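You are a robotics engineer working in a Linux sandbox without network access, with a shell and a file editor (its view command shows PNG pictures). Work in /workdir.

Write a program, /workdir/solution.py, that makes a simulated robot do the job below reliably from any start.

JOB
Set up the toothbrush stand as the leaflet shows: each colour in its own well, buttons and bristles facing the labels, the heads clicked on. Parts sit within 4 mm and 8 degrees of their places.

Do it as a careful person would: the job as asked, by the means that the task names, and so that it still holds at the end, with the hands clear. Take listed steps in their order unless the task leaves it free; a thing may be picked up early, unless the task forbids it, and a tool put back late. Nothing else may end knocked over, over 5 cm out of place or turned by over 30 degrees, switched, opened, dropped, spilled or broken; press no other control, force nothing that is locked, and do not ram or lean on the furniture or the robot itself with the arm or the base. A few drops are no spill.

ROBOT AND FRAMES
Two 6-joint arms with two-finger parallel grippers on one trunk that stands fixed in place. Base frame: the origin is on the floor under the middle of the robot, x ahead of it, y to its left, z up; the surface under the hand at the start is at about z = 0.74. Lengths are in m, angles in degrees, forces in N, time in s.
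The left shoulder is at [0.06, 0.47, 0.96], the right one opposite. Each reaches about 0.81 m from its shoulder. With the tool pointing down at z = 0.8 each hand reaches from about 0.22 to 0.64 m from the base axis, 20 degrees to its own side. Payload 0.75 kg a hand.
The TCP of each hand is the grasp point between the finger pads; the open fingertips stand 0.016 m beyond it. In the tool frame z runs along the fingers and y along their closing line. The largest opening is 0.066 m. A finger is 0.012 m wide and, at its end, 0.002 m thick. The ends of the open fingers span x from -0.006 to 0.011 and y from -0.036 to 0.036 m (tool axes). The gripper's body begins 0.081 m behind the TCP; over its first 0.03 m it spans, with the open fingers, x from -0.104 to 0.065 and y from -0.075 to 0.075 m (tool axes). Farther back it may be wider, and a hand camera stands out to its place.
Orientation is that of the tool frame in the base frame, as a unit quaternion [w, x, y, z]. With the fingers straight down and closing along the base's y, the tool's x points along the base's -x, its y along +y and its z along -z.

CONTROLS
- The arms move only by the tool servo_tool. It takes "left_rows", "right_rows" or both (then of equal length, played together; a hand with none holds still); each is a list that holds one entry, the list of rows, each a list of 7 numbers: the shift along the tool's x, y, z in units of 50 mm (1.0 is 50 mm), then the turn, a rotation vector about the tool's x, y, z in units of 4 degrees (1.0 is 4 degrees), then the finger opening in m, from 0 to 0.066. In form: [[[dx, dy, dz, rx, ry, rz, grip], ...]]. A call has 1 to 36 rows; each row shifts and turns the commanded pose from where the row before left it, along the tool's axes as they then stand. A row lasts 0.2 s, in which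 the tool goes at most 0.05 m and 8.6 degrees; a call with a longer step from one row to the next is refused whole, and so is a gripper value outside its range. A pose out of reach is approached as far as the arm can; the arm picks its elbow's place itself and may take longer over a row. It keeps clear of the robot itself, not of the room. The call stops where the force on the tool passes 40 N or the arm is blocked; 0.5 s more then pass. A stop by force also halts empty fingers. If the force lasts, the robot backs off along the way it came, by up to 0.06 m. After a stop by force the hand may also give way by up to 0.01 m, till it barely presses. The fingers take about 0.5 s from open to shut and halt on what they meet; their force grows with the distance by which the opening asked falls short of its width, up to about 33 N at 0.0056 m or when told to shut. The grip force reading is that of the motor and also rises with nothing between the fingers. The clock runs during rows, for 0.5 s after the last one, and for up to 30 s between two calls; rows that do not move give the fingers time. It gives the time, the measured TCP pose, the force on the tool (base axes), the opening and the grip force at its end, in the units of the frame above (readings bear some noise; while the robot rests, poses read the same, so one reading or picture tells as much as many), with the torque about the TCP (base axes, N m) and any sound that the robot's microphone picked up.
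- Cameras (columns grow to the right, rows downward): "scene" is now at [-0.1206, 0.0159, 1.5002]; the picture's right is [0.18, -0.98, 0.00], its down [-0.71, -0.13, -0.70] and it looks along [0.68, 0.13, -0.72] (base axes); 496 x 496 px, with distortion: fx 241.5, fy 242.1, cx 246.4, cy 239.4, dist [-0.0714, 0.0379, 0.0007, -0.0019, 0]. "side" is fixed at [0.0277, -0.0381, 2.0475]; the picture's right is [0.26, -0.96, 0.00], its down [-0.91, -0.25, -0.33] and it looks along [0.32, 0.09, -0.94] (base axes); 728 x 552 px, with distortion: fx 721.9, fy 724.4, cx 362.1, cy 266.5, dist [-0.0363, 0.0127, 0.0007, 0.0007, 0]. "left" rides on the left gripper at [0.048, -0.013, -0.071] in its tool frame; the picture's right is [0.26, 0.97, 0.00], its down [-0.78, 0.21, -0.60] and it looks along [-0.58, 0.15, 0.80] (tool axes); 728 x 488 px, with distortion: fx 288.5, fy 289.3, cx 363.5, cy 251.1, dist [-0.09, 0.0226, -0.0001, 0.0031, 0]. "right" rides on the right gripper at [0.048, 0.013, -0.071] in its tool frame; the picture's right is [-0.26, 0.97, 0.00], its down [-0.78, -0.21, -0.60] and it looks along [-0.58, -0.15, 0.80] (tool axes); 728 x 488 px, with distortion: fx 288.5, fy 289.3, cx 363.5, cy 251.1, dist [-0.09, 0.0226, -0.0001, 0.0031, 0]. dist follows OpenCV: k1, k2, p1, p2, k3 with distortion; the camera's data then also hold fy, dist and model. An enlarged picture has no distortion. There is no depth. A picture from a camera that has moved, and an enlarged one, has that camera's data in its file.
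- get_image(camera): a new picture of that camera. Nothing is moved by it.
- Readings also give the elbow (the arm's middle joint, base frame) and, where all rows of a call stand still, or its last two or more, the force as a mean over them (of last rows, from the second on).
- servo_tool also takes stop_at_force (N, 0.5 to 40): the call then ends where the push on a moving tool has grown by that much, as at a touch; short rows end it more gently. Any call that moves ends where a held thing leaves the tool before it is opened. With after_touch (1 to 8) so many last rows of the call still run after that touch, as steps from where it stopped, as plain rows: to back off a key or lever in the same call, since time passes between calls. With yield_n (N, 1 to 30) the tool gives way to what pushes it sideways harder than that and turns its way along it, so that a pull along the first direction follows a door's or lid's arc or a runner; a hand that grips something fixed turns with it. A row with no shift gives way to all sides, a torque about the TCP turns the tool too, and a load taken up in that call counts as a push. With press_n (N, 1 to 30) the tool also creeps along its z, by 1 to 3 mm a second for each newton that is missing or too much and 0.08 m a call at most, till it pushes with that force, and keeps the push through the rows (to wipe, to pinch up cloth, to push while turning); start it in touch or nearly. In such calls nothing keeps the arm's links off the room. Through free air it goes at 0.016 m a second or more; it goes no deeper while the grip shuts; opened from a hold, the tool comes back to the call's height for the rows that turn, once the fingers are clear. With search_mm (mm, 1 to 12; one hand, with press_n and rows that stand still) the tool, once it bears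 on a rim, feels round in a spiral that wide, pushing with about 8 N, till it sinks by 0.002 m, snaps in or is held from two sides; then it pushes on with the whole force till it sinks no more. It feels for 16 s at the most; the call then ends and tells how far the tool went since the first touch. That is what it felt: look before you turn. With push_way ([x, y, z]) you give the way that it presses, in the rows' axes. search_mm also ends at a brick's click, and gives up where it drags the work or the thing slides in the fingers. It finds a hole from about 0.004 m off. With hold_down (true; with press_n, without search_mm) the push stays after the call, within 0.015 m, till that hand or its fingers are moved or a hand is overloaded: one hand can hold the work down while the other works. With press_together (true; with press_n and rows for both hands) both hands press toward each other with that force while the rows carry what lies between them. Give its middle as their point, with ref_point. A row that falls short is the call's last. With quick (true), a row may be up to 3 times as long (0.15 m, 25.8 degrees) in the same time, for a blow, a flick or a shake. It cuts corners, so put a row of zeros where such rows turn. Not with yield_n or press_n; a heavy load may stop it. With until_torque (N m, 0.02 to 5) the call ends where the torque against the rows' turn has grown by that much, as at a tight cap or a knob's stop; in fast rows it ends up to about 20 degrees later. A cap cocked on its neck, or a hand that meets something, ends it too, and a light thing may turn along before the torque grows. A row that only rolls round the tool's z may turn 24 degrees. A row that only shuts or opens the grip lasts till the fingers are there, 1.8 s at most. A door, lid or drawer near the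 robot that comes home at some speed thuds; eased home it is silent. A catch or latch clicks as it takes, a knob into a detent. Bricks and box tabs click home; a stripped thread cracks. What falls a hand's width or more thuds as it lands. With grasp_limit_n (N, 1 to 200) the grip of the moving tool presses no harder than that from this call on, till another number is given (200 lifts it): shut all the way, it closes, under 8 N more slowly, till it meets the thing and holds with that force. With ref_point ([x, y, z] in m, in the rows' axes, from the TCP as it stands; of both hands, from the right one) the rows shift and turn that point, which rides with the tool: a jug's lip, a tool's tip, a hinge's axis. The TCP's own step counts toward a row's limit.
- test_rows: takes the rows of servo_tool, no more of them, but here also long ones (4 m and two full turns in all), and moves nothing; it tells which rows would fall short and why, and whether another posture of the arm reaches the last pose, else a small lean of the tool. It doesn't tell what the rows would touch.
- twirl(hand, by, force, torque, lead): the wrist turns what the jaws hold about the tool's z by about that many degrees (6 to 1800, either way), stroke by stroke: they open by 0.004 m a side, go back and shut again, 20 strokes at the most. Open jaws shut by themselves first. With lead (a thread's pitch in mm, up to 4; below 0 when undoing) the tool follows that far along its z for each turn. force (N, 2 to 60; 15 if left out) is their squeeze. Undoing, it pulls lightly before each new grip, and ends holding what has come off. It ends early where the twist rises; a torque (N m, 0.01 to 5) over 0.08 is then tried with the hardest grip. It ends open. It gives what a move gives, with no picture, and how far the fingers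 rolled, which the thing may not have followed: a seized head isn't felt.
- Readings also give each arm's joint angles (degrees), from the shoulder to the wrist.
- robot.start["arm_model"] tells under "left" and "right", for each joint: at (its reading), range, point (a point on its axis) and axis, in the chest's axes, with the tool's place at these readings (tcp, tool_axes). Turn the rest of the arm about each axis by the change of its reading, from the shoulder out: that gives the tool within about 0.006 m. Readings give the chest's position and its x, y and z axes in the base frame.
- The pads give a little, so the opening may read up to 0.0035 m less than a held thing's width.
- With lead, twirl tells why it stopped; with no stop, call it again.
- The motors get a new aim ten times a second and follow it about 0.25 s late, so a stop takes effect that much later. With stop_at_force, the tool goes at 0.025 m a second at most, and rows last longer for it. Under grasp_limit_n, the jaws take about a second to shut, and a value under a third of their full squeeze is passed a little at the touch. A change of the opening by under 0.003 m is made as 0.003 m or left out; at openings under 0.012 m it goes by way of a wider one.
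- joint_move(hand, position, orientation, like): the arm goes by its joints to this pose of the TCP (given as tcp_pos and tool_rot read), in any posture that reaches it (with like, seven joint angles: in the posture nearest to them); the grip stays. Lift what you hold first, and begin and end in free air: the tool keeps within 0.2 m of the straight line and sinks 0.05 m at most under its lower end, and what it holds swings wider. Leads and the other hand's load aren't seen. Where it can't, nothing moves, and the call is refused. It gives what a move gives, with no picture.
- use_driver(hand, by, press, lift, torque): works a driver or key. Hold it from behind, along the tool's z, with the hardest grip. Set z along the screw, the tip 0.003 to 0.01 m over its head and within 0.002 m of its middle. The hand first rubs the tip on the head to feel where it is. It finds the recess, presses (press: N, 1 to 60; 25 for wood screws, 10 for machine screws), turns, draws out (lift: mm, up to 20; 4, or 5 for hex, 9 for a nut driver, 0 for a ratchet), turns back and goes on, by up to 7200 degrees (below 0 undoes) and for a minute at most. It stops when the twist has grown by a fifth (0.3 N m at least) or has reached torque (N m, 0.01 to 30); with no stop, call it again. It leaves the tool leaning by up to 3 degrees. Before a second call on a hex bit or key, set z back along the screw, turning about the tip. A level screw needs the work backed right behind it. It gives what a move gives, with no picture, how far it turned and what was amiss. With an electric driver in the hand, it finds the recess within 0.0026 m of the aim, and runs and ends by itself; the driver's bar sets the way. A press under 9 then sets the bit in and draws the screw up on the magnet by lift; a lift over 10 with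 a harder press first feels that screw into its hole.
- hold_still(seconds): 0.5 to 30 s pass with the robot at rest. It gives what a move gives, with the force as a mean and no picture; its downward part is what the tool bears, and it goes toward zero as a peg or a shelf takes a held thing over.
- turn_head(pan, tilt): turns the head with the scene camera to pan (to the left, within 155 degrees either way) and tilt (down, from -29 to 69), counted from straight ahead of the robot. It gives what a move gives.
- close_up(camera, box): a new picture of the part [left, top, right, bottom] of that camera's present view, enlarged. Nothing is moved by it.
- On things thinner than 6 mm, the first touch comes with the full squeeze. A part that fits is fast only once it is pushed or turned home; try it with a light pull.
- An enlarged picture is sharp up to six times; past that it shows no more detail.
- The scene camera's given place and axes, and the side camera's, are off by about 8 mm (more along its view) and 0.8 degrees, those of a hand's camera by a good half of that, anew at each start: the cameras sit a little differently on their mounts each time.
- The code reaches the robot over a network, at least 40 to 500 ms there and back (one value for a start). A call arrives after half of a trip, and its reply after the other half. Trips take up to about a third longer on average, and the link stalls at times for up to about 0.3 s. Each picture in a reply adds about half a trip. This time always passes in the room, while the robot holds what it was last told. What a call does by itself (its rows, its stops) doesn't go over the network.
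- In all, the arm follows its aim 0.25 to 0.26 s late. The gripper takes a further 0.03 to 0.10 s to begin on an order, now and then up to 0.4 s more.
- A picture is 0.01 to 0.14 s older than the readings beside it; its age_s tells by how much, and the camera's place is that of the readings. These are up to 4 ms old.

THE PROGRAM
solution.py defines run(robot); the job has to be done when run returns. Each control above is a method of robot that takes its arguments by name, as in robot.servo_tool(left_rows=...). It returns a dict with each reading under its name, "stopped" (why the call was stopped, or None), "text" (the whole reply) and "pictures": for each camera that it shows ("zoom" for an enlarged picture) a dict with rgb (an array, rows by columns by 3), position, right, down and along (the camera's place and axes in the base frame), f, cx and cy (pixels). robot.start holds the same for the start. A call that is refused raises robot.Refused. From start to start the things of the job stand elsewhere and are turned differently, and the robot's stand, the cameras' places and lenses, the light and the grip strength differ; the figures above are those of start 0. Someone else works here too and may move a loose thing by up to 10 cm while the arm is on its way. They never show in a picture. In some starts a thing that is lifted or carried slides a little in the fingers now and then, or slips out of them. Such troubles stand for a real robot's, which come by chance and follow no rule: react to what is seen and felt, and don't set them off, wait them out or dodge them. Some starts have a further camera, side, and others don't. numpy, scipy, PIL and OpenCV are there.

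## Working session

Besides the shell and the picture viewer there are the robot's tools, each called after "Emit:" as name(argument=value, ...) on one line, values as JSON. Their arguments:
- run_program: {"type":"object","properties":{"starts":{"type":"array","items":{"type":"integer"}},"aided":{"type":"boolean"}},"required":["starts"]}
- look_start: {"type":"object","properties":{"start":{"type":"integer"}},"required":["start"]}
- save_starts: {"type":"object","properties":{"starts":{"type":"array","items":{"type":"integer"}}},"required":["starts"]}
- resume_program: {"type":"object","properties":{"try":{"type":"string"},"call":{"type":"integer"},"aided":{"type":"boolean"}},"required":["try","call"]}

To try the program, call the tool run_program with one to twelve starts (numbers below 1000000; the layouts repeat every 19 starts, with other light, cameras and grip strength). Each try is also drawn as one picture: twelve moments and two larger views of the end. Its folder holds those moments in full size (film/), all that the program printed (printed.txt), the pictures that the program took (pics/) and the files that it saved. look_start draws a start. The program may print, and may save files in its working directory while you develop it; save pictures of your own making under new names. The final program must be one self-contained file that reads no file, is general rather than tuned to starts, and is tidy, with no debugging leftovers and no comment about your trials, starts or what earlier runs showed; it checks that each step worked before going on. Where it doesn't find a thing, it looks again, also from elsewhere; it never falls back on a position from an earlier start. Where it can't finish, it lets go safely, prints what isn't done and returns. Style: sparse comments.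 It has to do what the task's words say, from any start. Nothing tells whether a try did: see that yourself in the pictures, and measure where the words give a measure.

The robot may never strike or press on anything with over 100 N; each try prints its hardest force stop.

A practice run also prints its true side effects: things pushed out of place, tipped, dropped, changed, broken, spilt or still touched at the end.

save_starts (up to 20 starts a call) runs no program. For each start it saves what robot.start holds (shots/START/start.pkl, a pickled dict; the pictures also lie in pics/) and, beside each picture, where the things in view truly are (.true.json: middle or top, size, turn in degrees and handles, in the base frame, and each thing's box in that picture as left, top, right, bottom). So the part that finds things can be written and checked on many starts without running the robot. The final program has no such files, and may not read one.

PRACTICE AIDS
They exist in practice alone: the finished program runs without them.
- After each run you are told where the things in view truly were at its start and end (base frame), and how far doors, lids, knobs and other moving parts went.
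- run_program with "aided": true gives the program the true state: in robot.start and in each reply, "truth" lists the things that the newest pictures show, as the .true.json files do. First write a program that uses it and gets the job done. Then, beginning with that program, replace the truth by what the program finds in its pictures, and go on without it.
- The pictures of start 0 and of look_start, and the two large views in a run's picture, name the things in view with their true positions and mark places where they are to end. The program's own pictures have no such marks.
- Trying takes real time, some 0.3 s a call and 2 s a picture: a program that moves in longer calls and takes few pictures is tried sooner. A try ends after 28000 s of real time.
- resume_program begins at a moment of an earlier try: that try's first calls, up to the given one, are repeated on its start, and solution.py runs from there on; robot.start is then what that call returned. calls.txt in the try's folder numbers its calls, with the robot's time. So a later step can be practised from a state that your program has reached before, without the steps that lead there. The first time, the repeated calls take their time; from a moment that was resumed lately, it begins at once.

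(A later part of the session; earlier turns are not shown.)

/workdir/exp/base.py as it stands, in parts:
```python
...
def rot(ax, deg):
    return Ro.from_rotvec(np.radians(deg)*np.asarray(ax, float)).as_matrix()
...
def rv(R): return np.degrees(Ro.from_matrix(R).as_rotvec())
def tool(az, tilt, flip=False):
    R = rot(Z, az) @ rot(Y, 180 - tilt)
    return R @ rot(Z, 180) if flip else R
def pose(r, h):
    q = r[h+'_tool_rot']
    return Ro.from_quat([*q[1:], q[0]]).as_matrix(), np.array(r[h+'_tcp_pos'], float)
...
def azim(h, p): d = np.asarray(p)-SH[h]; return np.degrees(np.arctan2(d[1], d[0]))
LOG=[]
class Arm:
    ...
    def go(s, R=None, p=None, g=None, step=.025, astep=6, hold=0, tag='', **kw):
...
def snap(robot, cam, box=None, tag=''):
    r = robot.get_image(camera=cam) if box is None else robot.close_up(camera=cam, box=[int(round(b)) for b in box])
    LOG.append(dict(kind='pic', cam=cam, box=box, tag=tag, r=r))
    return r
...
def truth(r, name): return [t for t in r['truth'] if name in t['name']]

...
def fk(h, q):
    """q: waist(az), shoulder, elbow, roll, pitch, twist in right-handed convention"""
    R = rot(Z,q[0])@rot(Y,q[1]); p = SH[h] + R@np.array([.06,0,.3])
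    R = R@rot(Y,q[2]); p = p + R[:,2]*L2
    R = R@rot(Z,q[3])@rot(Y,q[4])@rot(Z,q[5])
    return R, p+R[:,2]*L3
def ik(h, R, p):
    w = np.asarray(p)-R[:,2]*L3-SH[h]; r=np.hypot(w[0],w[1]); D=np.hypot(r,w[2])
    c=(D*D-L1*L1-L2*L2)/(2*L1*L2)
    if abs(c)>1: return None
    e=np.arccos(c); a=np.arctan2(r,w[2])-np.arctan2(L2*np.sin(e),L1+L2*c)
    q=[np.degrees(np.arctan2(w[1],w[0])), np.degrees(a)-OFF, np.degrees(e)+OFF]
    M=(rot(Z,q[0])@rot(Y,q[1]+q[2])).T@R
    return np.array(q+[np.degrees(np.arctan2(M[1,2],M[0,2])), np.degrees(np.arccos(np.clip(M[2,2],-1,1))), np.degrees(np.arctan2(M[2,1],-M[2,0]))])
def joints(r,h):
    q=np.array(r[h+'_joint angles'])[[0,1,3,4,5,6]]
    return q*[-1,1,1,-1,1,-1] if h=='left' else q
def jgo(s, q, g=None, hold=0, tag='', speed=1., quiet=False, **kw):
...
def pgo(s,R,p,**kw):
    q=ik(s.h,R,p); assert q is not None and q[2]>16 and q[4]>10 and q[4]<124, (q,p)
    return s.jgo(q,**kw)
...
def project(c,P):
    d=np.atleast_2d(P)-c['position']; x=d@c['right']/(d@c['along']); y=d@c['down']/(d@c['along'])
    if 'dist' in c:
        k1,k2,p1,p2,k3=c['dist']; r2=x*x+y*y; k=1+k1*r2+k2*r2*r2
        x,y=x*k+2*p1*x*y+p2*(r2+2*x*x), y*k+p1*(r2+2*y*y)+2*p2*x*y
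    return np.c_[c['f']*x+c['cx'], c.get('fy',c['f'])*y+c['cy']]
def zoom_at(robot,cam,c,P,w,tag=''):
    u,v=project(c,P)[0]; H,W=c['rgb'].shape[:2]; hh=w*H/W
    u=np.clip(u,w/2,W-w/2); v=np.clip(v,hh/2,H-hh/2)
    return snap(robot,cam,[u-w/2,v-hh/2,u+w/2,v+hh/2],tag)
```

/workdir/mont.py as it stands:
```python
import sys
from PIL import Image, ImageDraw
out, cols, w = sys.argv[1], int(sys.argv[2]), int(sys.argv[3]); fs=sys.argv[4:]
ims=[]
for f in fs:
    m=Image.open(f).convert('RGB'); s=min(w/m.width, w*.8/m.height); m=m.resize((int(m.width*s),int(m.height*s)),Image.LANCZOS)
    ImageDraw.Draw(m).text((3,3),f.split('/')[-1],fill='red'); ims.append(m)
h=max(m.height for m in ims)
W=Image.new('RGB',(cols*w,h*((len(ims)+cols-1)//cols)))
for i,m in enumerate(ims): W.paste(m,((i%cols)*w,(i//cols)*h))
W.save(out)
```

```bash
cd /workdir; cat >> exp/base.py <<'EOF'
def jac(h,q):
    R,p=fk(h,q); J=np.zeros((6,6))
    for j in range(6):
        R2,p2=fk(h,q+np.eye(6)[j]*1e-3); J[:3,j]=(p2-p)/np.radians(1e-3); J[3:,j]=rv(R2@R.T)/1e-3
    return J
EOF
cat > c3.py <<'EOF'
exec(open('exp/base.py').read())
import sys
np.set_printoptions(precision=2)
L=[l for l in pickle.load(open(sys.argv[1],'rb')) if 'q' in l]
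D=[];T=[]
for l in L:
    h=l['h']; r=l['r']; q=joints(r,h); tau=jac(h,q).T@np.r_[r[h+'_force'],r[h+'_torque']]
    D.append(l['q']-q); T.append(tau)
D=np.array(D);T=np.array(T)
for i in range(0,46): print(L[i]['tag'],D[i],T[i])
for j in range(6):
    k=np.polyfit(np.radians(D[:67,j]),T[:67,j],1); print(j,k,np.std(T[:67,j]-np.polyval(k,np.radians(D[:67,j]))), np.corrcoef(D[:67,j],T[:67,j])[0,1])
EOF
python3 c3.py runs/004_start0/log.pkl
```

```text
base [ 0.03 -0.96  0.17  0.47 -0.29 -0.1 ] [-0.24 -0.71 -5.12 -0.04 -3.08  0.06]
j0 [ 0.03 -0.86 -0.03  0.57 -0.09 -0.2 ] [-0.2   0.91 -1.88 -0.1  -1.65 -0.01]
j0 [-0.17 -0.86 -0.03  0.67 -0.09 -0.5 ] [-0.53  0.67 -1.68 -0.13 -1.47 -0.  ]
j0 [-0.07 -0.86 -0.03  0.67 -0.19 -0.3 ] [-0.37  2.15  0.65 -0.11 -0.44  0.01]
j0 [-0.07 -0.86 -0.03  0.67 -0.19 -0.3 ] [ 0.51  1.99  0.69  0.11 -0.38 -0.  ]
j0 [-0.27 -0.86 -0.03  0.47 -0.49 -0.1 ] [ 1.    2.6   2.02  0.25  0.31 -0.04]
j0 [-0.37 -0.76 -0.03  0.47 -0.19 -0.1 ] [ 0.43  2.06 -0.03  0.14 -0.84  0.03]
j0 [-0.27 -0.76 -0.03  0.37 -0.59  0.1 ] [-0.07  2.65  2.22  0.03  0.47  0.  ]
j0 [-0.27 -0.76 -0.03  0.37 -0.29 -0.1 ] [ 0.19  0.57 -1.99  0.01 -1.29 -0.  ]
j0 [-0.37 -0.76 -0.03  0.77 -0.29 -0.3 ] [ 0.05  1.2  -1.27  0.03 -1.08  0.04]
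j0 [-0.27 -0.66 -0.03  0.37 -0.09 -0.1 ] [ 0.28  0.8  -2.29  0.02 -1.59 -0.  ]
j0 [ 0.03 -0.66 -0.03  0.37 -0.09 -0.3 ] [-0.08  1.57 -0.19 -0.   -0.82 -0.02]
j1 [-0.07  1.04 -0.03  0.57 -0.39 -0.3 ] [-0.14 -0.43  1.12 -0.01  0.94 -0.01]
j1 [-0.07  1.04 -0.03  0.57 -0.09 -0.3 ] [-0.44 -2.37 -1.97 -0.11 -0.37  0.02]
j1 [-0.07  0.94 -0.03  0.57 -0.39 -0.3 ] [-0.43 -0.51  1.28 -0.05  0.85  0.01]
j1 [-0.07  0.94 -0.03  0.57 -0.39 -0.3 ] [-0.33 -0.92  1.04 -0.04  0.8   0.02]
j1 [-0.07  0.54 -0.03  0.77 -0.59 -0.4 ] [-0.79 -0.57  0.25 -0.25  0.56 -0.03]
j1 [-0.07  0.14  0.07  0.67 -0.69 -0.3 ] [ 0.36  2.15  4.78  0.08  2.38 -0.07]
j1 [-0.17 -0.26  0.07  0.67 -0.59 -0.4 ] [ 0.25  1.6   1.98 -0.    0.88 -0.08]
j1 [-0.17 -0.66  0.07  0.67 -0.59 -0.4 ] [-0.11  1.49  0.89 -0.12  0.02 -0.08]
j1 [-0.17 -1.06  0.17  0.57 -0.29 -0.4 ] [ 0.52  1.66 -0.52  0.1  -0.89 -0.02]
j1 [-0.27 -1.26  0.07  0.87 -0.29 -0.5 ] [-0.71  1.88 -0.56 -0.14 -1.07  0.06]
j1 [-0.27  0.74  0.17  0.87 -0.29 -0.6 ] [-0.39 -0.26  1.26 -0.03  0.86  0.03]
j2 [-0.27  0.74  0.57  0.87 -0.29 -0.6 ] [-0.09 -2.43 -2.49 -0.18 -1.05 -0.08]
j2 [-0.27  0.74  0.27  0.77 -0.29 -0.6 ] [ 0.02 -2.23 -2.86 -0.1  -0.98 -0.05]
j2 [-0.27  0.74  0.17  0.77 -0.09 -0.6 ] [ 0.49 -2.22 -3.    0.03 -1.06 -0.05]
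j2 [-0.27  0.64  0.17  0.77  0.01 -0.6 ] [ 0.24 -2.35 -2.67 -0.01 -0.81 -0.02]
j2 [-0.27  0.64 -0.23  0.77 -0.19 -0.6 ] [ 0.51  0.89  3.46  0.1   1.84 -0.06]
j2 [-0.27  0.64 -0.43  0.77 -0.19 -0.6 ] [ 0.24  1.71  5.12  0.06  2.86 -0.05]
j2 [-0.27  0.64 -0.33  0.77 -0.39 -0.6 ] [ 0.28  0.61  3.11  0.04  1.91 -0.06]
j2 [-0.27  0.64 -0.33  0.77 -0.49 -0.6 ] [ 0.1   1.07  4.66  0.03  2.72 -0.03]
j2 [-0.27  0.64 -0.53  0.67  0.11 -0.6 ] [ 0.54  0.49  1.31  0.14  0.87 -0.02]
j2 [-0.27  0.64 -0.63  0.57 -0.29 -0.5 ] [-0.68  1.78  4.78 -0.02  2.5   0.1 ]
j2 [-0.27  0.64  0.67  0.57 -0.39 -0.5 ] [ 0.14 -2.44 -2.82  0.08 -1.3   0.04]
j3 [-0.17  0.64  0.37  0.37 -0.39 -0.  ] [ 0.35 -2.59 -2.88  0.03 -0.96 -0.05]
j3 [-0.07  0.64  0.27  0.37 -0.29 -0.  ] [ 0.03 -2.52 -3.15  0.04 -1.1  -0.01]
j3 [-0.07  0.64  0.17  0.67 -0.29 -0.  ] [-0.68 -2.16 -2.91 -0.12 -1.07  0.03]
j3 [-0.17  0.64  0.17  0.67 -0.29 -0.  ] [-0.49 -2.22 -2.89 -0.03 -1.06  0.03]
j3 [-0.17  0.54  0.17  0.27 -0.29 -0.  ] [-0.13 -1.58 -2.35 -0.01 -0.94  0.01]
j3 [-0.17  0.54  0.07  0.47 -0.29 -0.  ] [-0.51 -0.85 -0.71 -0.11 -0.26  0.02]
j3 [-0.17  0.54  0.07  0.07 -0.29 -0.  ] [ 0.65 -0.93  0.03  0.17  0.3  -0.  ]
j3 [-0.17  0.54  0.07  0.37 -0.29 -0.1 ] [-0.14 -0.76  0.03  0.    0.07  0.03]
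j3 [-0.17  0.54 -0.13  0.37  0.01 -0.1 ] [-0.66 -1.96 -3.16 -0.11 -1.29  0.03]
j3 [-0.17  0.54 -0.13  0.57 -0.09 -0.6 ] [-0.39  0.01  0.99 -0.06  0.54  0.  ]
j3 [-0.17  0.54 -0.13  1.07 -0.09 -0.6 ] [ 0.17 -0.91 -0.8  -0.04 -0.22 -0.05]
j4 [-0.17  0.54 -0.13  0.77  0.01 -0.5 ] [ 0.16 -0.23  0.67 -0.01  0.38 -0.04]
0 [-73.21  -0.29] 0.3669444279697376 -0.29119193083950123
1 [-84.94   0.28] 1.0785994705480835 -0.6455838758036395
2 [-383.87    0.12] 1.7652575064179443 -0.6034755112079491
3 [-8.75  0.08] 0.08647719029315781 -0.30027382139892805
4 [-115.99   -0.48] 1.101056701266949 -0.3668874574675633
5 [-0.32 -0.01] 0.03988517902700324 -0.03576965183695005
```

```bash
cd /workdir; cat >> exp/base.py <<'EOF'
def camtool(h):
    s=1 if h=='left' else -1
    a=np.array([-.5768,s*.1533,.8023]); r=np.array([s*.2564,.9666,0]); r-=a*(r@a); r/=np.linalg.norm(r)
    return np.c_[r,np.cross(a,r),a], np.array([.048,-s*.0127,-.071])
def viewpose(h,P,daz,tilt,dist,ang=22):
    az=azim(h,P)+daz; R=tool(az,tilt); C,c=camtool(h)
    d=C@np.array([0,-np.sin(np.radians(ang)),np.cos(np.radians(ang))])
    return R, np.asarray(P)-R@(c+d*dist)
def look(A,P,daz,tilt,dist,ws,ang=22,tag=''):
    R,p=viewpose(A.h,P,daz,tilt,dist,ang); A.pgo(R,p,tag=tag)
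    c=snap(A.robot,A.h,tag=tag)['pictures'][A.h]
    for w in ws: zoom_at(A.robot,A.h,c,P,w,tag)
EOF
cat > exp/e3.py <<'EOF'
def run(robot):
    L, Rr = Arm(robot,'left'), Arm(robot,'right')
    L.go(p=L.p+[0,0,.05])
    look(L,[.361,.069,.766],0,0,.24,[330,160],tag='stand')
    look(L,[.361,.069,.766],20,10,.14,[300],tag='stand')
    look(L,[.482,.138,.745],0,10,.125,[130],tag='ring')
    look(L,[.486,-.011,.78],0,45,.15,[300],ang=15,tag='timer')
    L.pgo(tool(-40,30),[.40,.2,1.05])
    look(L,[.576,.253,.84],0,50,.25,[400],ang=15,tag='handle')
    look(L,[.576,.253,.90],0,50,.13,[250],ang=15,tag='handle')
    L.pgo(tool(-20,30),[.45,.3,1.06])
    look(L,[.576,.253,.90],0,5,.14,[200],ang=25,tag='handle')
    L.pgo(tool(-40,45),[.42,.13,1.04])
    look(Rr,[.513,-.231,.785],0,45,.15,[330],ang=15,tag='hood')
    Rr.pgo(tool(30,20),[.33,-.28,.95])
    look(Rr,[.341,-.213,.785],0,25,.14,[300],ang=15,tag='head')
    look(Rr,[.341,-.213,.785],-40,30,.14,[300],ang=15,tag='head')
    Rr.pgo(tool(50,50),[.33,-.15,1.04])
    c=snap(robot,'right')['pictures']['right']; zoom_at(robot,'right',c,[.38,.16,1.08],300)
    save()
EOF
cat exp/base.py exp/e3.py > solution.py
cat > dry.py <<'EOF'
import pickle,sys,numpy as np
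exec(open('solution.py').read())
class Rb:
    start=pickle.load(open(f'shots/{sys.argv[1]}/start.pkl','rb'))
    def servo_tool(s,**k): return s.start
    def get_image(s,**k): return s.start
    close_up=get_image
save=lambda *a:0
run(Rb())
EOF
python3 dry.py 0 | cut -c1-80
```

```text
 left t 0.0 cmd [0.3505 0.0475 1.0064] err mm [  0.   0. -50.] deg [0. 0. 0.] F 
stand left 0.0 q [-53.4  29.1  73.7   0.   77.3  -0.3] dq [ -2.05   4.84 -13.79 
stand left 0.0 q [-54.   32.4  88.1   4.6  50.2 -23.6] dq [ -1.46   1.46 -28.21 
ring left 0.0 q [-37.7  42.9  76.   -0.1  51.1   0.6] dq [-17.82  -9.01 -16.1   Traceback (most recent call last):
  File "/workdir/dry.py", line 9, in <module>
    run(Rb())
    ~~~^^^^^^
  File "<string>", line 117, in run
  File "<string>", line 108, in look
  File "<string>", line 81, in pgo
AssertionError: (array([-48.6648,  36.2987,  95.6506,   2.584 ,   3.054 ,  -2.718 ]), array([0.4502, 0.0271, 0.8245]))
```

```bash
cd /workdir; sed -i 's/look(L,\[.486,-.011,.78\],0,45,.15/look(L,[.486,-.011,.78],0,35,.15/; s/look(Rr,\[.513,-.231,.785\],0,45,.15/look(Rr,[.513,-.231,.785],0,25,.15/; s/look(Rr,\[.341,-.213,.785\],0,25,.14/look(Rr,[.341,-.213,.785],0,8,.14/; s/look(L,\[.576,.253,.84\],0,50,.25/look(L,[.576,.253,.84],0,30,.22/; s/look(L,\[.576,.253,.90\],0,50/look(L,[.576,.253,.90],0,38/' exp/e3.py; cat exp/base.py exp/e3.py > solution.py; python3 dry.py 0 | cut -c1-60
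```

```text
 left t 0.0 cmd [0.3505 0.0475 1.0064] err mm [  0.   0. -50
stand left 0.0 q [-53.4  29.1  73.7   0.   77.3  -0.3] dq [ 
stand left 0.0 q [-54.   32.4  88.1   4.6  50.2 -23.6] dq [ 
ring left 0.0 q [-37.7  42.9  76.   -0.1  51.1   0.6] dq [-1
timer left 0.0 q [-48.7  38.1  84.8   0.3  22.2  -0.4] dq [ 
 left 0.0 q [-38.   -4.3 102.1  -1.3  52.2   2.5] dq [-17.51
handle left 0.0 q [-24.1   7.7 109.3   1.2  33.1  -2.1] dq [
handle left 0.0 q [-22.8  15.8 100.9  -0.1  25.3   0.1] dq [
 left 0.0 q [-24.6  -6.1 102.2   2.9  54.   -5.7] dq [-30.86
handle left 0.0 q [-22.3  47.2  33.8  -0.   94.    0.6] dq [
 left 0.0 q [-44.7   0.9 104.2   6.6  30.2  -9.1] dq [-10.8 
hood right 0.0 q [ 28.   21.1 108.9  -0.2  25.1   0.4] dq [ 
 right 0.0 q [ 36.5 -13.  128.3  -3.1  44.9   8.3] dq [-12.8
head right 0.0 q [ 42.5  11.7 120.2  -0.   40.1   0.1] dq [-
head right 0.0 q [ 59.2   9.7 132.6 -53.2  31.5 101.6] dq [-
 right 0.0 q [ 49.8 -14.7 123.6   0.5  21.1  -0.6] dq [-26.1
```

Emit:
run_program(starts=[0], aided=true)

```text
start 0: the program ran to its end; ended at 43 s after 39 calls; force stops 0; side effects: none; picture: runs/005_start0/film.png
truly, at the start (base frame, m): toothbrush stand middle [0.361, 0.069, 0.753], turned -67.0 degrees; pink brush handle middle [0.576, 0.253, 0.831], turned -60.0 degrees; pink ring middle [0.482, 0.138, 0.744], turned -134.0 degrees; brush hood middle [0.602, -0.142, 0.785], turned -1.0 degrees; blue brush handle middle [0.357, 0.442, 0.831], turned -138.0 degrees; blue ring middle [0.511, 0.052, 0.744], turned 4.0 degrees; brush hood middle [0.443, -0.1, 0.785], turned -41.0 degrees; green brush handle middle [0.364, 0.325, 0.831], turned -55.0 degrees; green ring middle [0.508, 0.189, 0.744], turned -84.0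 degrees; brush hood middle [0.513, -0.231, 0.785], turned -9.0 degrees; sand timer middle [0.486, -0.011, 0.781], turned 127.0 degrees; brush head middle [0.308, -0.129, 0.786], turned -68.0 degrees; brush head middle [0.325, -0.171, 0.786], turned -68.0 degrees; brush head middle [0.341, -0.213, 0.786], turned -68.0 degrees; peg block middle [0.326, -0.171, 0.75], turned -68.0 degrees; toothbrush stand leaflet middle [0.744, 0.161, 0.873], turned -93.0 degrees
truly, at the end (base frame, m): toothbrush stand middle [0.361, 0.069, 0.753], turned -67.0 degrees; pink brush handle middle [0.576, 0.253, 0.831], turned -60.0 degrees; pink ring middle [0.482, 0.138, 0.744], turned -134.0 degrees; brush hood middle [0.602, -0.142, 0.785], turned -1.0 degrees; blue brush handle middle [0.357, 0.442, 0.831], turned -138.0 degrees; blue ring middle [0.511, 0.052, 0.744], turned 4.0 degrees; brush hood middle [0.443, -0.1, 0.785], turned -41.0 degrees; green brush handle middle [0.364, 0.325, 0.831], turned -55.0 degrees; green ring middle [0.508, 0.189, 0.744], turned -84.0 degrees; brush hood middle [0.513, -0.231, 0.785], turned -9.0 degrees; sand timer middle [0.486, -0.011, 0.781], turned 127.0 degrees; brush head middle [0.308, -0.129, 0.786], turned -68.0 degrees; brush head middle [0.325, -0.171, 0.786], turned -68.0 degrees; brush head middle [0.341, -0.213, 0.786], turned -68.0 degrees; peg block middle [0.326, -0.171, 0.75], turned -68.0 degrees; toothbrush stand leaflet middle [0.744, 0.161, 0.873], turned -93.0 degrees
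 left t 1.0 cmd [0.3505 0.0475 1.0064] err mm [-0.2  0.9 -2.1] deg [0.   0.11 0.12] F [-9.6, 14.2, -6.9] w 0.066 0.1 None []
stand left 4.2 q [-53.4  29.1  73.7   0.   77.3  -0.3] dq [-0.15  1.34 -0.19 -0.    0.15 -0.16] mm [ -1.4  -0.1 -10.1] [12.4, -16.9, 0.5] None 
stand left 6.2 q [-54.   32.4  88.1   4.6  50.2 -23.6] dq [ 0.04 -0.74 -0.61 -0.23  0.51  0.31] mm [ 2.1 -2.3  9.3] [3.0, -1.7, 4.8] None 
ring left 8.2 q [-37.7  42.9  76.   -0.1  51.1   0.6] dq [ 0.08 -0.61  0.2  -0.49  0.01  0.12] mm [-0.8 -0.7  4.5] [-15.1, 11.0, 1.3] None 
timer left 10.2 q [-48.7  38.1  84.8   0.3  22.2  -0.4] dq [ 0.15  1.43 -0.17  0.03  0.34 -0.1 ] mm [ -1.1   4.1 -14.4] [12.8, -14.4, -5.5] None 
 left 13.1 q [-38.   -4.3 102.1  -1.3  52.2   2.5] dq [-0.11  0.84 -0.34 -0.33 -0.32 -0.02] mm [ 1.2 -3.2 -3.5] [11.1, -9.3, 2.4] None 
handle left 14.8 q [-24.1   7.7 109.3   1.2  33.1  -2.1] dq [-0.02 -0.87 -0.48 -1.67  0.74  1.58] mm [-1.2 -2.8  9.2] [2.4, -2.2, 6.2] None 
handle left 16.2 q [-22.8  15.8 100.9  -0.1  25.3   0.1] dq [-0.14 -1.    0.72 -1.32  0.58  0.69] mm [-6.  -0.8  3.3] [-12.8, 4.1, 0.3] None 
 left 18.3 q [-24.6  -6.1 102.2   2.9  54.   -5.7] dq [ 0.94  0.65  0.18 -1.36 -0.74  1.2 ] mm [ 3.4  1.4 -4.9] [13.0, -5.0, 2.7] None 
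handle left 21.8 q [-22.3  47.2  33.8  -0.   94.    0.6] dq [ 0.15 -0.82  1.11 -0.95 -0.49  0.25] mm [-1.8 -0.7  2.8] [-20.0, 7.1, -3.6] None 
 left 25.6 q [-44.7   0.9 104.2   6.6  30.2  -9.1] dq [ 0.5   0.92 -0.36 -0.91  0.68  0.95] mm [ 2.1  1.5 -6.9] [12.2, -9.3, 2.0] None 
hood right 28.6 q [ 28.   21.1 108.9  -0.2  25.1   0.4] dq [-0.34 -0.79 -0.46  0.12  0.55 -0.  ] mm [ 3.6 -1.   8.7] [3.3, 0.9, 6.4] None 
 right 30.9 q [ 36.5 -13.  128.3  -3.1  44.9   8.3] dq [ 0.23  0.81 -0.29 -0.67 -0.57  0.8 ] mm [ 2.3  1.7 -2.4] [12.0, 7.8, -2.0] None 
head right 32.5 q [ 42.5  11.7 120.2  -0.   40.1   0.1] dq [-0.04 -1.13  0.29 -0.88  0.64  0.69] mm [-0.6 -3.3  5.8] [-9.7, -7.8, 2.7] None 
head right 37.5 q [ 59.2   9.7 132.6 -53.2  31.5 101.6] dq [-0.33  1.08 -0.38 -0.9   0.41  0.55] mm [ 2.9 -2.3 -3.9] [7.1, 11.4, -5.4] None 
 right 42.5 q [ 49.8 -14.7 123.6   0.5  21.1  -0.6] dq [ 0.55  0.91  0.71 -1.62  0.27  1.35] mm [ -3.4  -0.7 -13.4] [-0.4, 2.1, -7.3] None
```

```bash
cd /workdir; ls runs/005_start0/pics/*.png | xargs -n1 basename | tr '\n' ' '
```

```text
000_left.png 000_right.png 000_scene.png 000_side.png 003_left.png 004_zoom.png 005_zoom.png 008_left.png 009_zoom.png 011_left.png 012_zoom.png 014_left.png 015_zoom.png 019_left.png 020_zoom.png 022_left.png 023_zoom.png 027_left.png 028_zoom.png 032_right.png 033_zoom.png 037_right.png 038_zoom.png 041_right.png 042_zoom.png 044_right.png 046_zoom.png 
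```

```bash
cd /workdir/runs/005_start0/pics; python3 /workdir/mont.py /workdir/pics/m.png 3 660 004_zoom.png 009_zoom.png 012_zoom.png 015_zoom.png 020_zoom.png 023_zoom.png 028_zoom.png 033_zoom.png 038_zoom.png 042_zoom.png 046_zoom.png 005_zoom.png
```

```text
(no output)
```

View /workdir/pics/m.png

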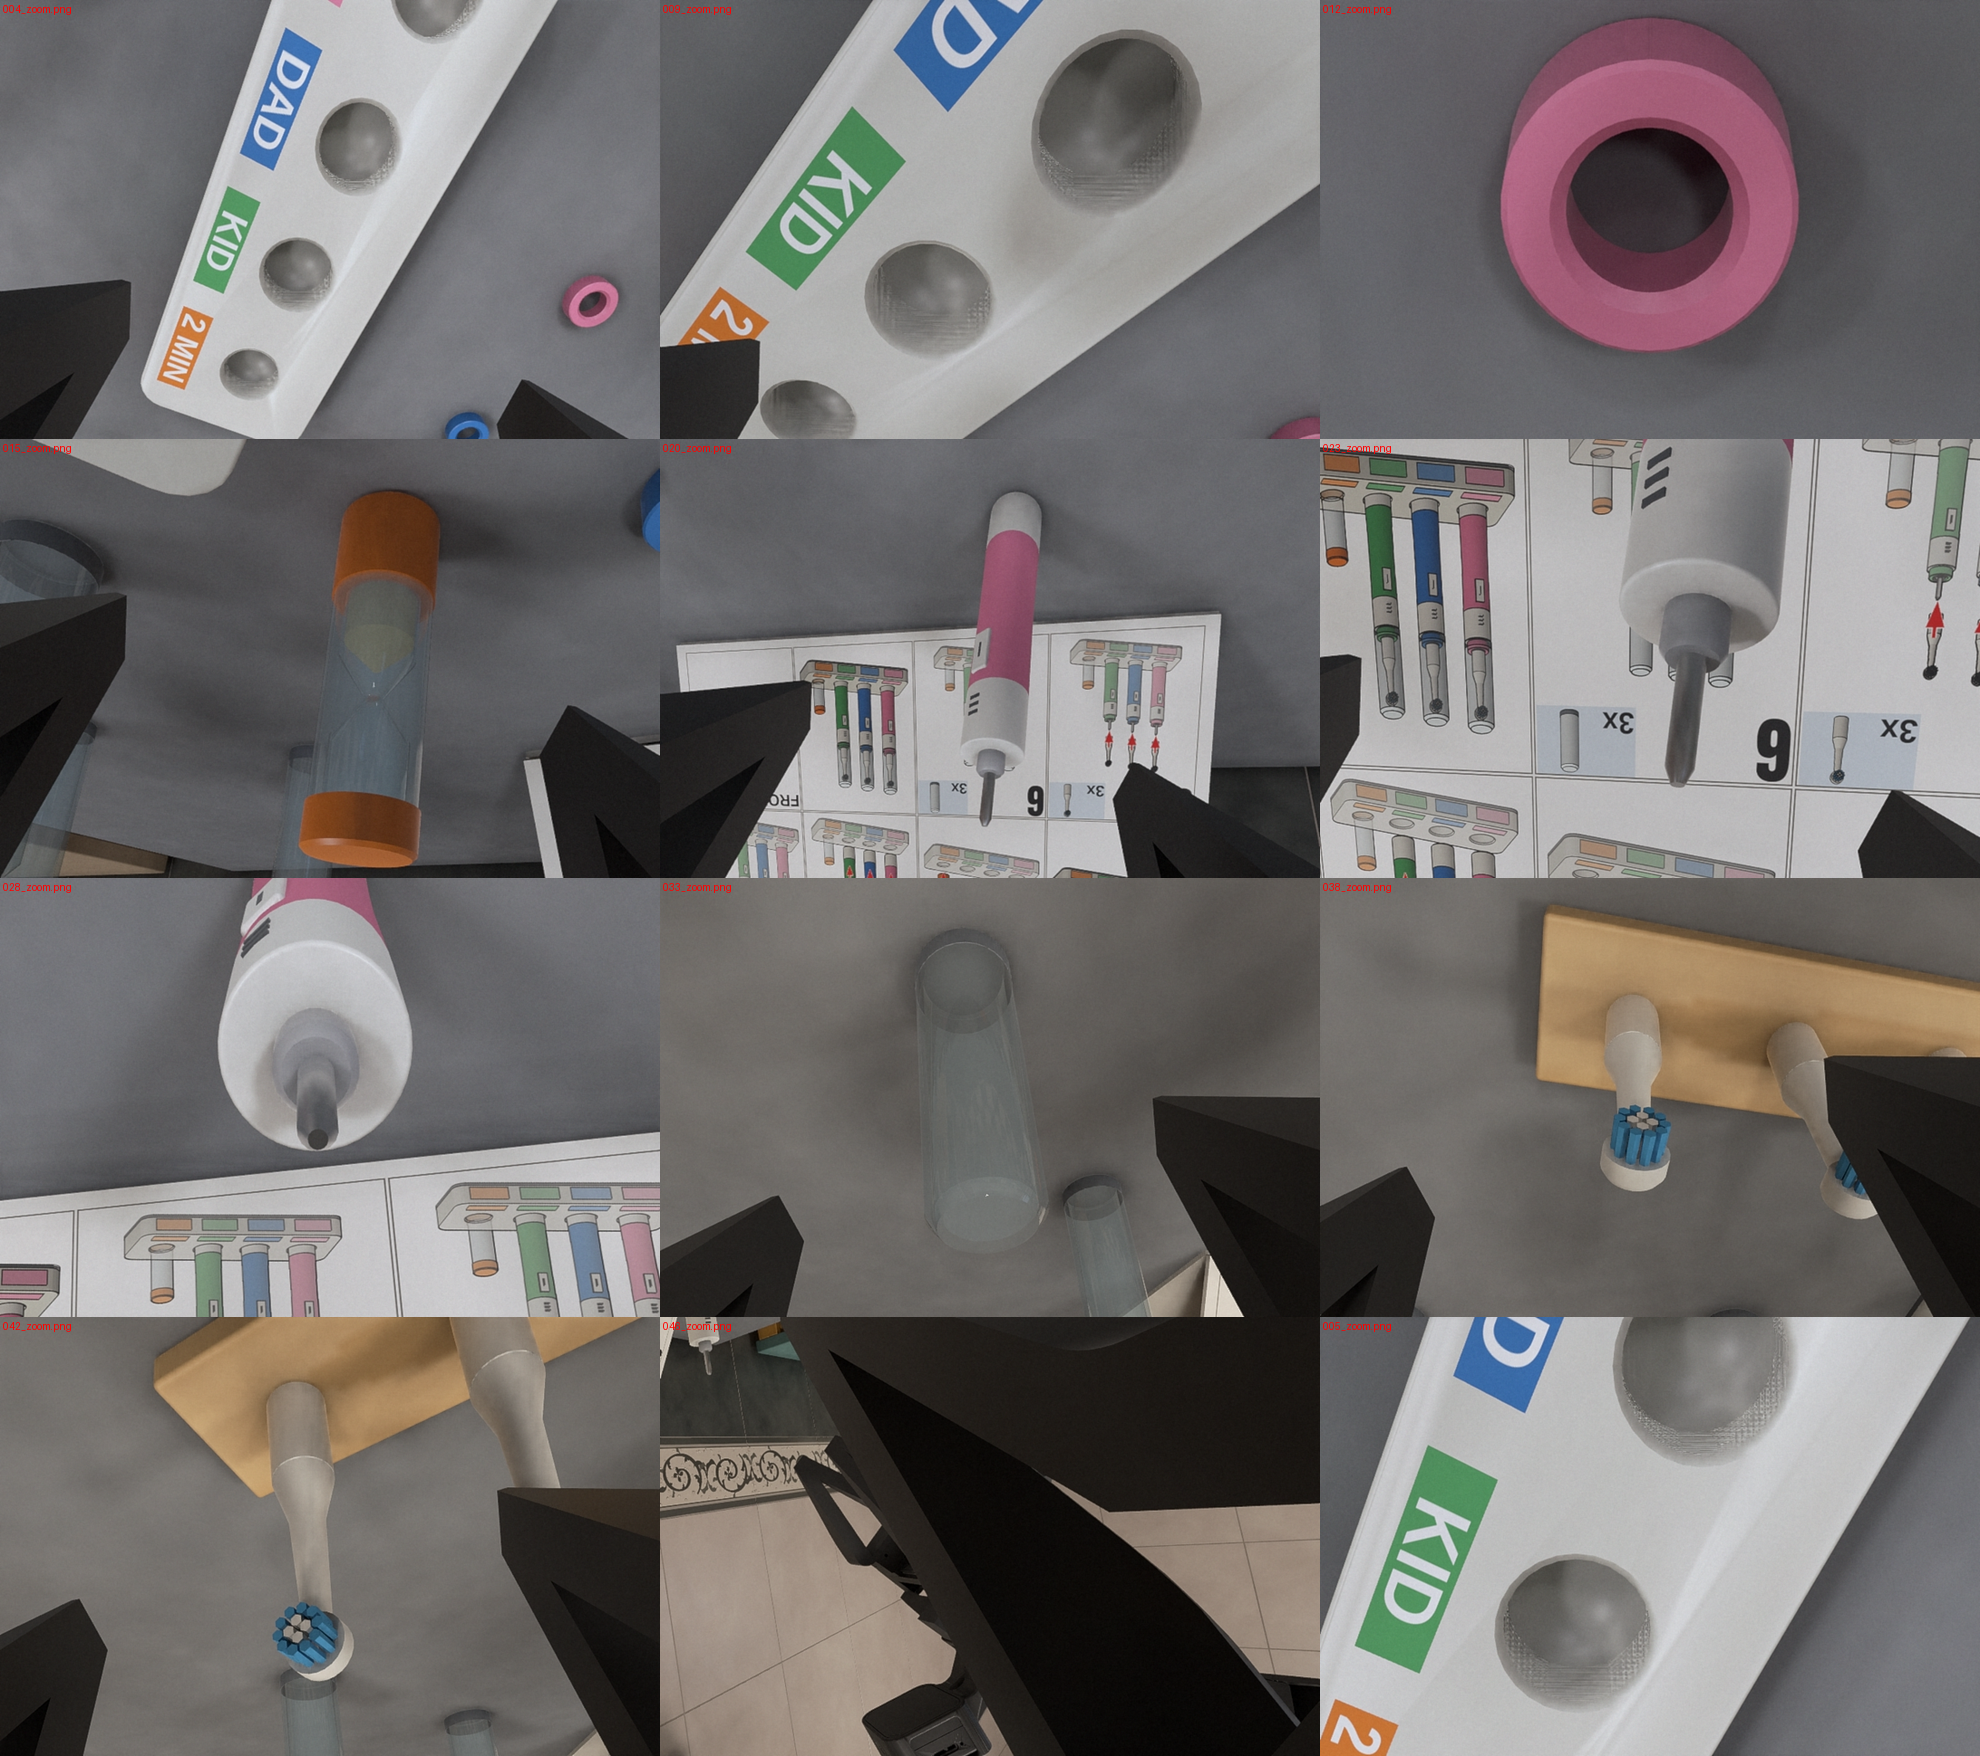

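```bash
cd /workdir
cat > exp/e4.py <<'EOF'
def okq(q): return q is not None and 25<q[2]<150 and 15<q[4]<115 and abs(q[3])<80 and abs(q[5])<150 and -60<q[1]<60
def run(robot):
    L, Rr = Arm(robot,'left'), Arm(robot,'right')
    T=truth(robot.start,'toothbrush stand')[0]; S=np.array(T['centre'])+[0,0,.013]; yaw=T['yaw']
    LOG.append(dict(kind='truth',truth=robot.start['truth']))
    rng=np.random.default_rng(1)
    L.go(p=L.p+[0,0,.05]); park={'left':ik('left',tool(10,45),[.42,.53,1.08]),'right':ik('right',tool(-10,45),[.42,-.53,1.08])}
    L.jgo(park['left']); Rr.jgo(park['right'])
    for cam in ('side','scene'):
        c=snap(robot,cam,tag='fix')['pictures'][cam]
        zoom_at(robot,cam,c,S,170 if cam=='side' else 90,tag='fix')
    for A,n in ((L,40),(Rr,14)):
        k=0
        while k<n:
            daz=rng.uniform(-50,50); tl=rng.uniform(0,45); d=rng.uniform(.25,.45 if A is L else .6)
            R,p=viewpose(A.h,S+rng.normal(0,.02,3)*[1,1,0],daz,tl,d,rng.uniform(20,30))
            q=ik(A.h,R,p)
            if not okq(q) or p[2]<.99 or p[0]<.2: continue
            k+=1; r=A.jgo(q,tag='cal',quiet=True)
            Rm,pm=pose(r,A.h); C,c=camtool(A.h); C=Rm@C
            cam=dict(position=pm+Rm@c,right=C[:,0],down=C[:,1],along=C[:,2],f=288.5,cx=363.5,cy=251.1,rgb=np.zeros((488,728)))
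            zoom_at(robot,A.h,cam,S,min(500,288*.42/d),tag='cal')
        A.jgo(park[A.h])
    for l in LOG:
        if l['kind']=='pic':
            for c in l['r']['pictures'].values(): c['rgb']=cv2.imencode('.png',c['rgb'])[1]
    save()
EOF
cat exp/base.py exp/e4.py > solution.py
```

```text
(no output)
```

Emit:
run_program(starts=[0,11,13], aided=true)

```text
start 0: the program ran to its end; ended at 195 s after 117 calls; force stops 0; side effects: none; picture: runs/006_start0/film.png
truly, at the start (base frame, m): toothbrush stand middle [0.361, 0.069, 0.753], turned -67.0 degrees; pink brush handle middle [0.576, 0.253, 0.831], turned -60.0 degrees; pink ring middle [0.482, 0.138, 0.744], turned -134.0 degrees; brush hood middle [0.602, -0.142, 0.785], turned -1.0 degrees; blue brush handle middle [0.357, 0.442, 0.831], turned -138.0 degrees; blue ring middle [0.511, 0.052, 0.744], turned 4.0 degrees; brush hood middle [0.443, -0.1, 0.785], turned -41.0 degrees; green brush handle middle [0.364, 0.325, 0.831], turned -55.0 degrees; green ring middle [0.508, 0.189, 0.744], turned -84.0 degrees; brush hood middle [0.513, -0.231, 0.785], turned -9.0 degrees; sand timer middle [0.486, -0.011, 0.781], turned 127.0 degrees; brush head middle [0.308, -0.129, 0.786], turned -68.0 degrees; brush head middle [0.325, -0.171, 0.786], turned -68.0 degrees; brush head middle [0.341, -0.213, 0.786], turned -68.0 degrees; peg block middle [0.326, -0.171, 0.75], turned -68.0 degrees; toothbrush stand leaflet middle [0.744, 0.161, 0.873], turned -93.0 degrees
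truly, at the end (base frame, m): toothbrush stand middle [0.361, 0.069, 0.753], turned -67.0 degrees; pink brush handle middle [0.576, 0.253, 0.831], turned -60.0 degrees; pink ring middle [0.482, 0.138, 0.744], turned -134.0 degrees; brush hood middle [0.602, -0.142, 0.785], turned -1.0 degrees; blue brush handle middle [0.357, 0.442, 0.831], turned -138.0 degrees; blue ring middle [0.511, 0.052, 0.744], turned 4.0 degrees; brush hood middle [0.443, -0.1, 0.785], turned -41.0 degrees; green brush handle middle [0.364, 0.325, 0.831], turned -55.0 degrees; green ring middle [0.508, 0.189, 0.744], turned -84.0 degrees; brush hood middle [0.513, -0.231, 0.785], turned -9.0 degrees; sand timer middle [0.486, -0.011, 0.781], turned 127.0 degrees; brush head middle [0.308, -0.129, 0.786], turned -68.0 degrees; brush head middle [0.325, -0.171, 0.786], turned -68.0 degrees; brush head middle [0.341, -0.213, 0.786], turned -68.0 degrees
 left t 1.0 cmd [0.3505 0.0475 1.0064] err mm [-0.3  0.9 -1.9] deg [0.   0.11 0.12] F [-9.6, 14.2, -6.9] w 0.066 0.1 None []
 left 5.0 q [  9.1 -25.3 122.1   1.   38.2  -1.4] dq [ 0.98  0.73 -0.15 -2.8   0.41  1.91] mm [ 0.4  0.  -4.4] [10.8, 2.0, 5.3] None 
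 right 7.5 q [ -9.1 -25.3 122.1  -1.   38.2   1.4] dq [-0.48  0.63 -0.25  1.3   0.61 -1.11] mm [-0.  -0.3 -4.2] [13.1, -1.5, 6.0] None 
 left 142.8 q [  9.1 -25.3 122.1   1.   38.2  -1.4] dq [ 0.88  0.53  0.75 -2.6   0.51  2.01] mm [ -2.8  -0.7 -10.5] [3.0, 0.5, -3.6] None 
 right 195.3 q [ -9.1 -25.3 122.1  -1.   38.2   1.4] dq [-0.28  0.23  0.25  1.5   0.21 -1.01] mm [-1.1  1.5 -4.3] [12.6, -2.5, 6.2] None

start 11: the program ran to its end; ended at 196 s after 117 calls; force stops 0; side effects: none; picture: runs/006_start11/film.png
truly, at the start (base frame, m): toothbrush stand middle [0.385, 0.136, 0.753], turned -103.0 degrees; pink brush handle middle [0.469, 0.434, 0.831], turned -111.0 degrees; pink ring middle [0.525, 0.176, 0.744], turned 28.0 degrees; brush hood middle [0.317, -0.143, 0.785], turned 107.0 degrees; blue brush handle middle [0.482, 0.515, 0.831], turned -123.0 degrees; blue ring middle [0.481, 0.06, 0.744], turned 2.0 degrees; brush hood middle [0.598, 0.136, 0.785], turned 29.0 degrees; green brush handle middle [0.507, 0.272, 0.831], turned -79.0 degrees; green ring middle [0.535, 0.386, 0.744], turned -111.0 degrees; brush hood middle [0.601, -0.042, 0.785], turned 89.0 degrees; sand timer middle [0.488, 0.118, 0.781], turned -110.0 degrees; brush head middle [0.471, -0.036, 0.786], turned -108.0 degrees; brush head middle [0.457, -0.079, 0.786], turned -108.0 degrees; brush head middle [0.443, -0.122, 0.786], turned -108.0 degrees; peg block middle [0.458, -0.08, 0.75], turned -108.0 degrees
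truly, at the end (base frame, m): toothbrush stand middle [0.385, 0.136, 0.753], turned -103.0 degrees; pink brush handle middle [0.469, 0.434, 0.831], turned -111.0 degrees; pink ring middle [0.525, 0.176, 0.744], turned 28.0 degrees; brush hood middle [0.317, -0.143, 0.785], turned 107.0 degrees; blue brush handle middle [0.482, 0.515, 0.831], turned -123.0 degrees; blue ring middle [0.481, 0.06, 0.744], turned 2.0 degrees; brush hood middle [0.598, 0.136, 0.785], turned 29.0 degrees; green brush handle middle [0.507, 0.272, 0.831], turned -79.0 degrees; green ring middle [0.535, 0.386, 0.744], turned -111.0 degrees; brush hood middle [0.601, -0.042, 0.785], turned 89.0 degrees; sand timer middle [0.488, 0.118, 0.781], turned -110.0 degrees; brush head middle [0.471, -0.036, 0.786], turned -108.0 degrees; brush head middle [0.457, -0.079, 0.786], turned -108.0 degrees; brush head middle [0.443, -0.122, 0.786], turned -108.0 degrees
 left t 1.3 cmd [0.3564 0.2196 1.1111] err mm [-2.2  1.3  2.3] deg [-0.46 -0.23  0.  ] F [-12.2, 10.1, -10.3] w 0.066 0.2 None []
 left 4.6 q [  9.1 -25.3 122.1   1.   38.2  -1.4] dq [ 0.28  1.23 -0.55 -1.4   0.91  0.71] mm [ 2.  -1.1 -5.8] [11.3, -0.5, 5.4] None 
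 right 8.1 q [ -9.1 -25.3 122.1  -1.   38.2   1.4] dq [-0.58  1.03 -0.25  1.9   0.51 -1.21] mm [ 1.3  0.4 -6.3] [12.0, 0.1, 5.9] None 
 left 150.6 q [  9.1 -25.3 122.1   1.   38.2  -1.4] dq [ 0.68  1.43 -0.15 -2.1  -0.09  1.61] mm [ 3.3  0.  -7.4] [11.2, 1.7, 5.5] None 
 right 195.7 q [ -9.1 -25.3 122.1  -1.   38.2   1.4] dq [-0.88  1.13 -0.15  2.7   0.01 -2.61] mm [ 2.7  0.  -5.9] [11.4, -2.4, 5.2] None

start 13: the program ran to its end; ended at 219 s after 117 calls; force stops 0; side effects: none; picture: runs/006_start13/film.png
truly, at the start (base frame, m): toothbrush stand middle [0.532, 0.112, 0.753], turned -70.0 degrees; pink brush handle middle [0.567, 0.366, 0.831], turned -50.0 degrees; pink ring middle [0.429, 0.281, 0.744], turned -106.0 degrees; brush hood middle [0.453, -0.229, 0.785], turned -3.0 degrees; blue brush handle middle [0.568, 0.482, 0.831], turned -75.0 degrees; blue ring middle [0.362, 0.303, 0.744], turned 4.0 degrees; brush hood middle [0.267, 0.238, 0.785], turned 35.0 degrees; green brush handle middle [0.424, 0.331, 0.831], turned -113.0 degrees; green ring middle [0.353, 0.48, 0.744], turned 77.0 degrees; brush hood middle [0.424, -0.051, 0.785], turned -128.0 degrees; sand timer middle [0.351, 0.084, 0.781], turned 138.0 degrees; brush head middle [0.311, -0.022, 0.786], turned -116.0 degrees; brush head middle [0.291, -0.062, 0.786], turned -116.0 degrees; brush head middle [0.271, -0.102, 0.786], turned -116.0 degrees; peg block middle [0.292, -0.062, 0.75], turned -116.0 degrees
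truly, at the end (base frame, m): toothbrush stand middle [0.532, 0.112, 0.753], turned -70.0 degrees; pink brush handle middle [0.567, 0.366, 0.831], turned -50.0 degrees; pink ring middle [0.429, 0.281, 0.744], turned -106.0 degrees; brush hood middle [0.453, -0.229, 0.785], turned -3.0 degrees; blue brush handle middle [0.568, 0.482, 0.831], turned -75.0 degrees; blue ring middle [0.362, 0.303, 0.744], turned 4.0 degrees; brush hood middle [0.267, 0.238, 0.785], turned 35.0 degrees; green brush handle middle [0.424, 0.331, 0.831], turned -113.0 degrees; green ring middle [0.353, 0.48, 0.744], turned 77.0 degrees; brush hood middle [0.424, -0.051, 0.785], turned -128.0 degrees; sand timer middle [0.351, 0.084, 0.781], turned 138.0 degrees; brush head middle [0.311, -0.022, 0.786], turned -116.0 degrees; brush head middle [0.291, -0.062, 0.786], turned -116.0 degrees; brush head middle [0.271, -0.102, 0.786], turned -116.0 degrees
 left t 1.2 cmd [0.3222 0.1471 1.0971] err mm [-1.2  1.7  1.7] deg [-0.23 -0.23  0.  ] F [-10.8, 14.7, -12.3] w 0.066 0.0 None []
 left 4.7 q [  9.1 -25.3 122.1   1.   38.2  -1.4] dq [ 0.08  1.23 -0.75 -1.3   1.01  0.41] mm [ 2.2 -2.3 -4.7] [13.0, 0.4, 6.3] None 
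 right 8.4 q [ -9.1 -25.3 122.1  -1.   38.2   1.4] dq [-0.68  1.23 -0.55  2.4   0.61 -1.61] mm [ 2.2  0.4 -5.7] [11.7, -1.2, 6.1] None 
 left 158.4 q [  9.1 -25.3 122.1   1.   38.2  -1.4] dq [ 0.58  1.23 -0.25 -2.3   0.21  2.01] mm [ 2.7 -1.  -6.8] [12.7, 1.4, 6.0] None 
 right 218.7 q [ -9.1 -25.3 122.1  -1.   38.2   1.4] dq [-0.68  0.73  1.25  2.4  -0.39 -1.71] mm [ -1.8   0.6 -12.8] [0.0, 1.9, -10.0] None
```

```bash
cd /workdir; cat > m1.py <<'EOF'
exec(open('exp/base.py').read())
def load(f):
    L=pickle.load(open(f,'rb'))
    for l in L:
        if l['kind']=='pic':
            for c in l['r']['pictures'].values():
                if c['rgb'].ndim<3: c['rgb']=cv2.imdecode(c['rgb'],1)
    return L
def ortho(c,O,ex,ey,xs,ys):
    gx,gy=np.meshgrid(xs,ys); P=O+gx[...,None]*ex+gy[...,None]*ey
    uv=project(c,P.reshape(-1,3)).reshape(*gx.shape,2).astype(np.float32)
    return cv2.remap(c['rgb'],uv[...,0],uv[...,1],cv2.INTER_CUBIC)
if __name__=='__main__':
    out=[]
    for s in (11,13):
        L=load(f'runs/006_start{s}/log.pkl'); T=[t for t in L[0]['truth'] if t['name']=='toothbrush stand'][0]
        c=[l for l in L if l['kind']=='pic'][1]['r']['pictures']['zoom']; R=rot(Z,T['yaw'])
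        out.append(ortho(c,np.array(T['centre'])+[0,0,.013],R[:,0],R[:,1],np.arange(-.14,.14,.0002),np.arange(.065,-.065,-.0002)))
    cv2.imwrite('pics/m.png',np.vstack(out)[...,::-1])
EOF
python3 m1.py
```

```text
(no output)
```

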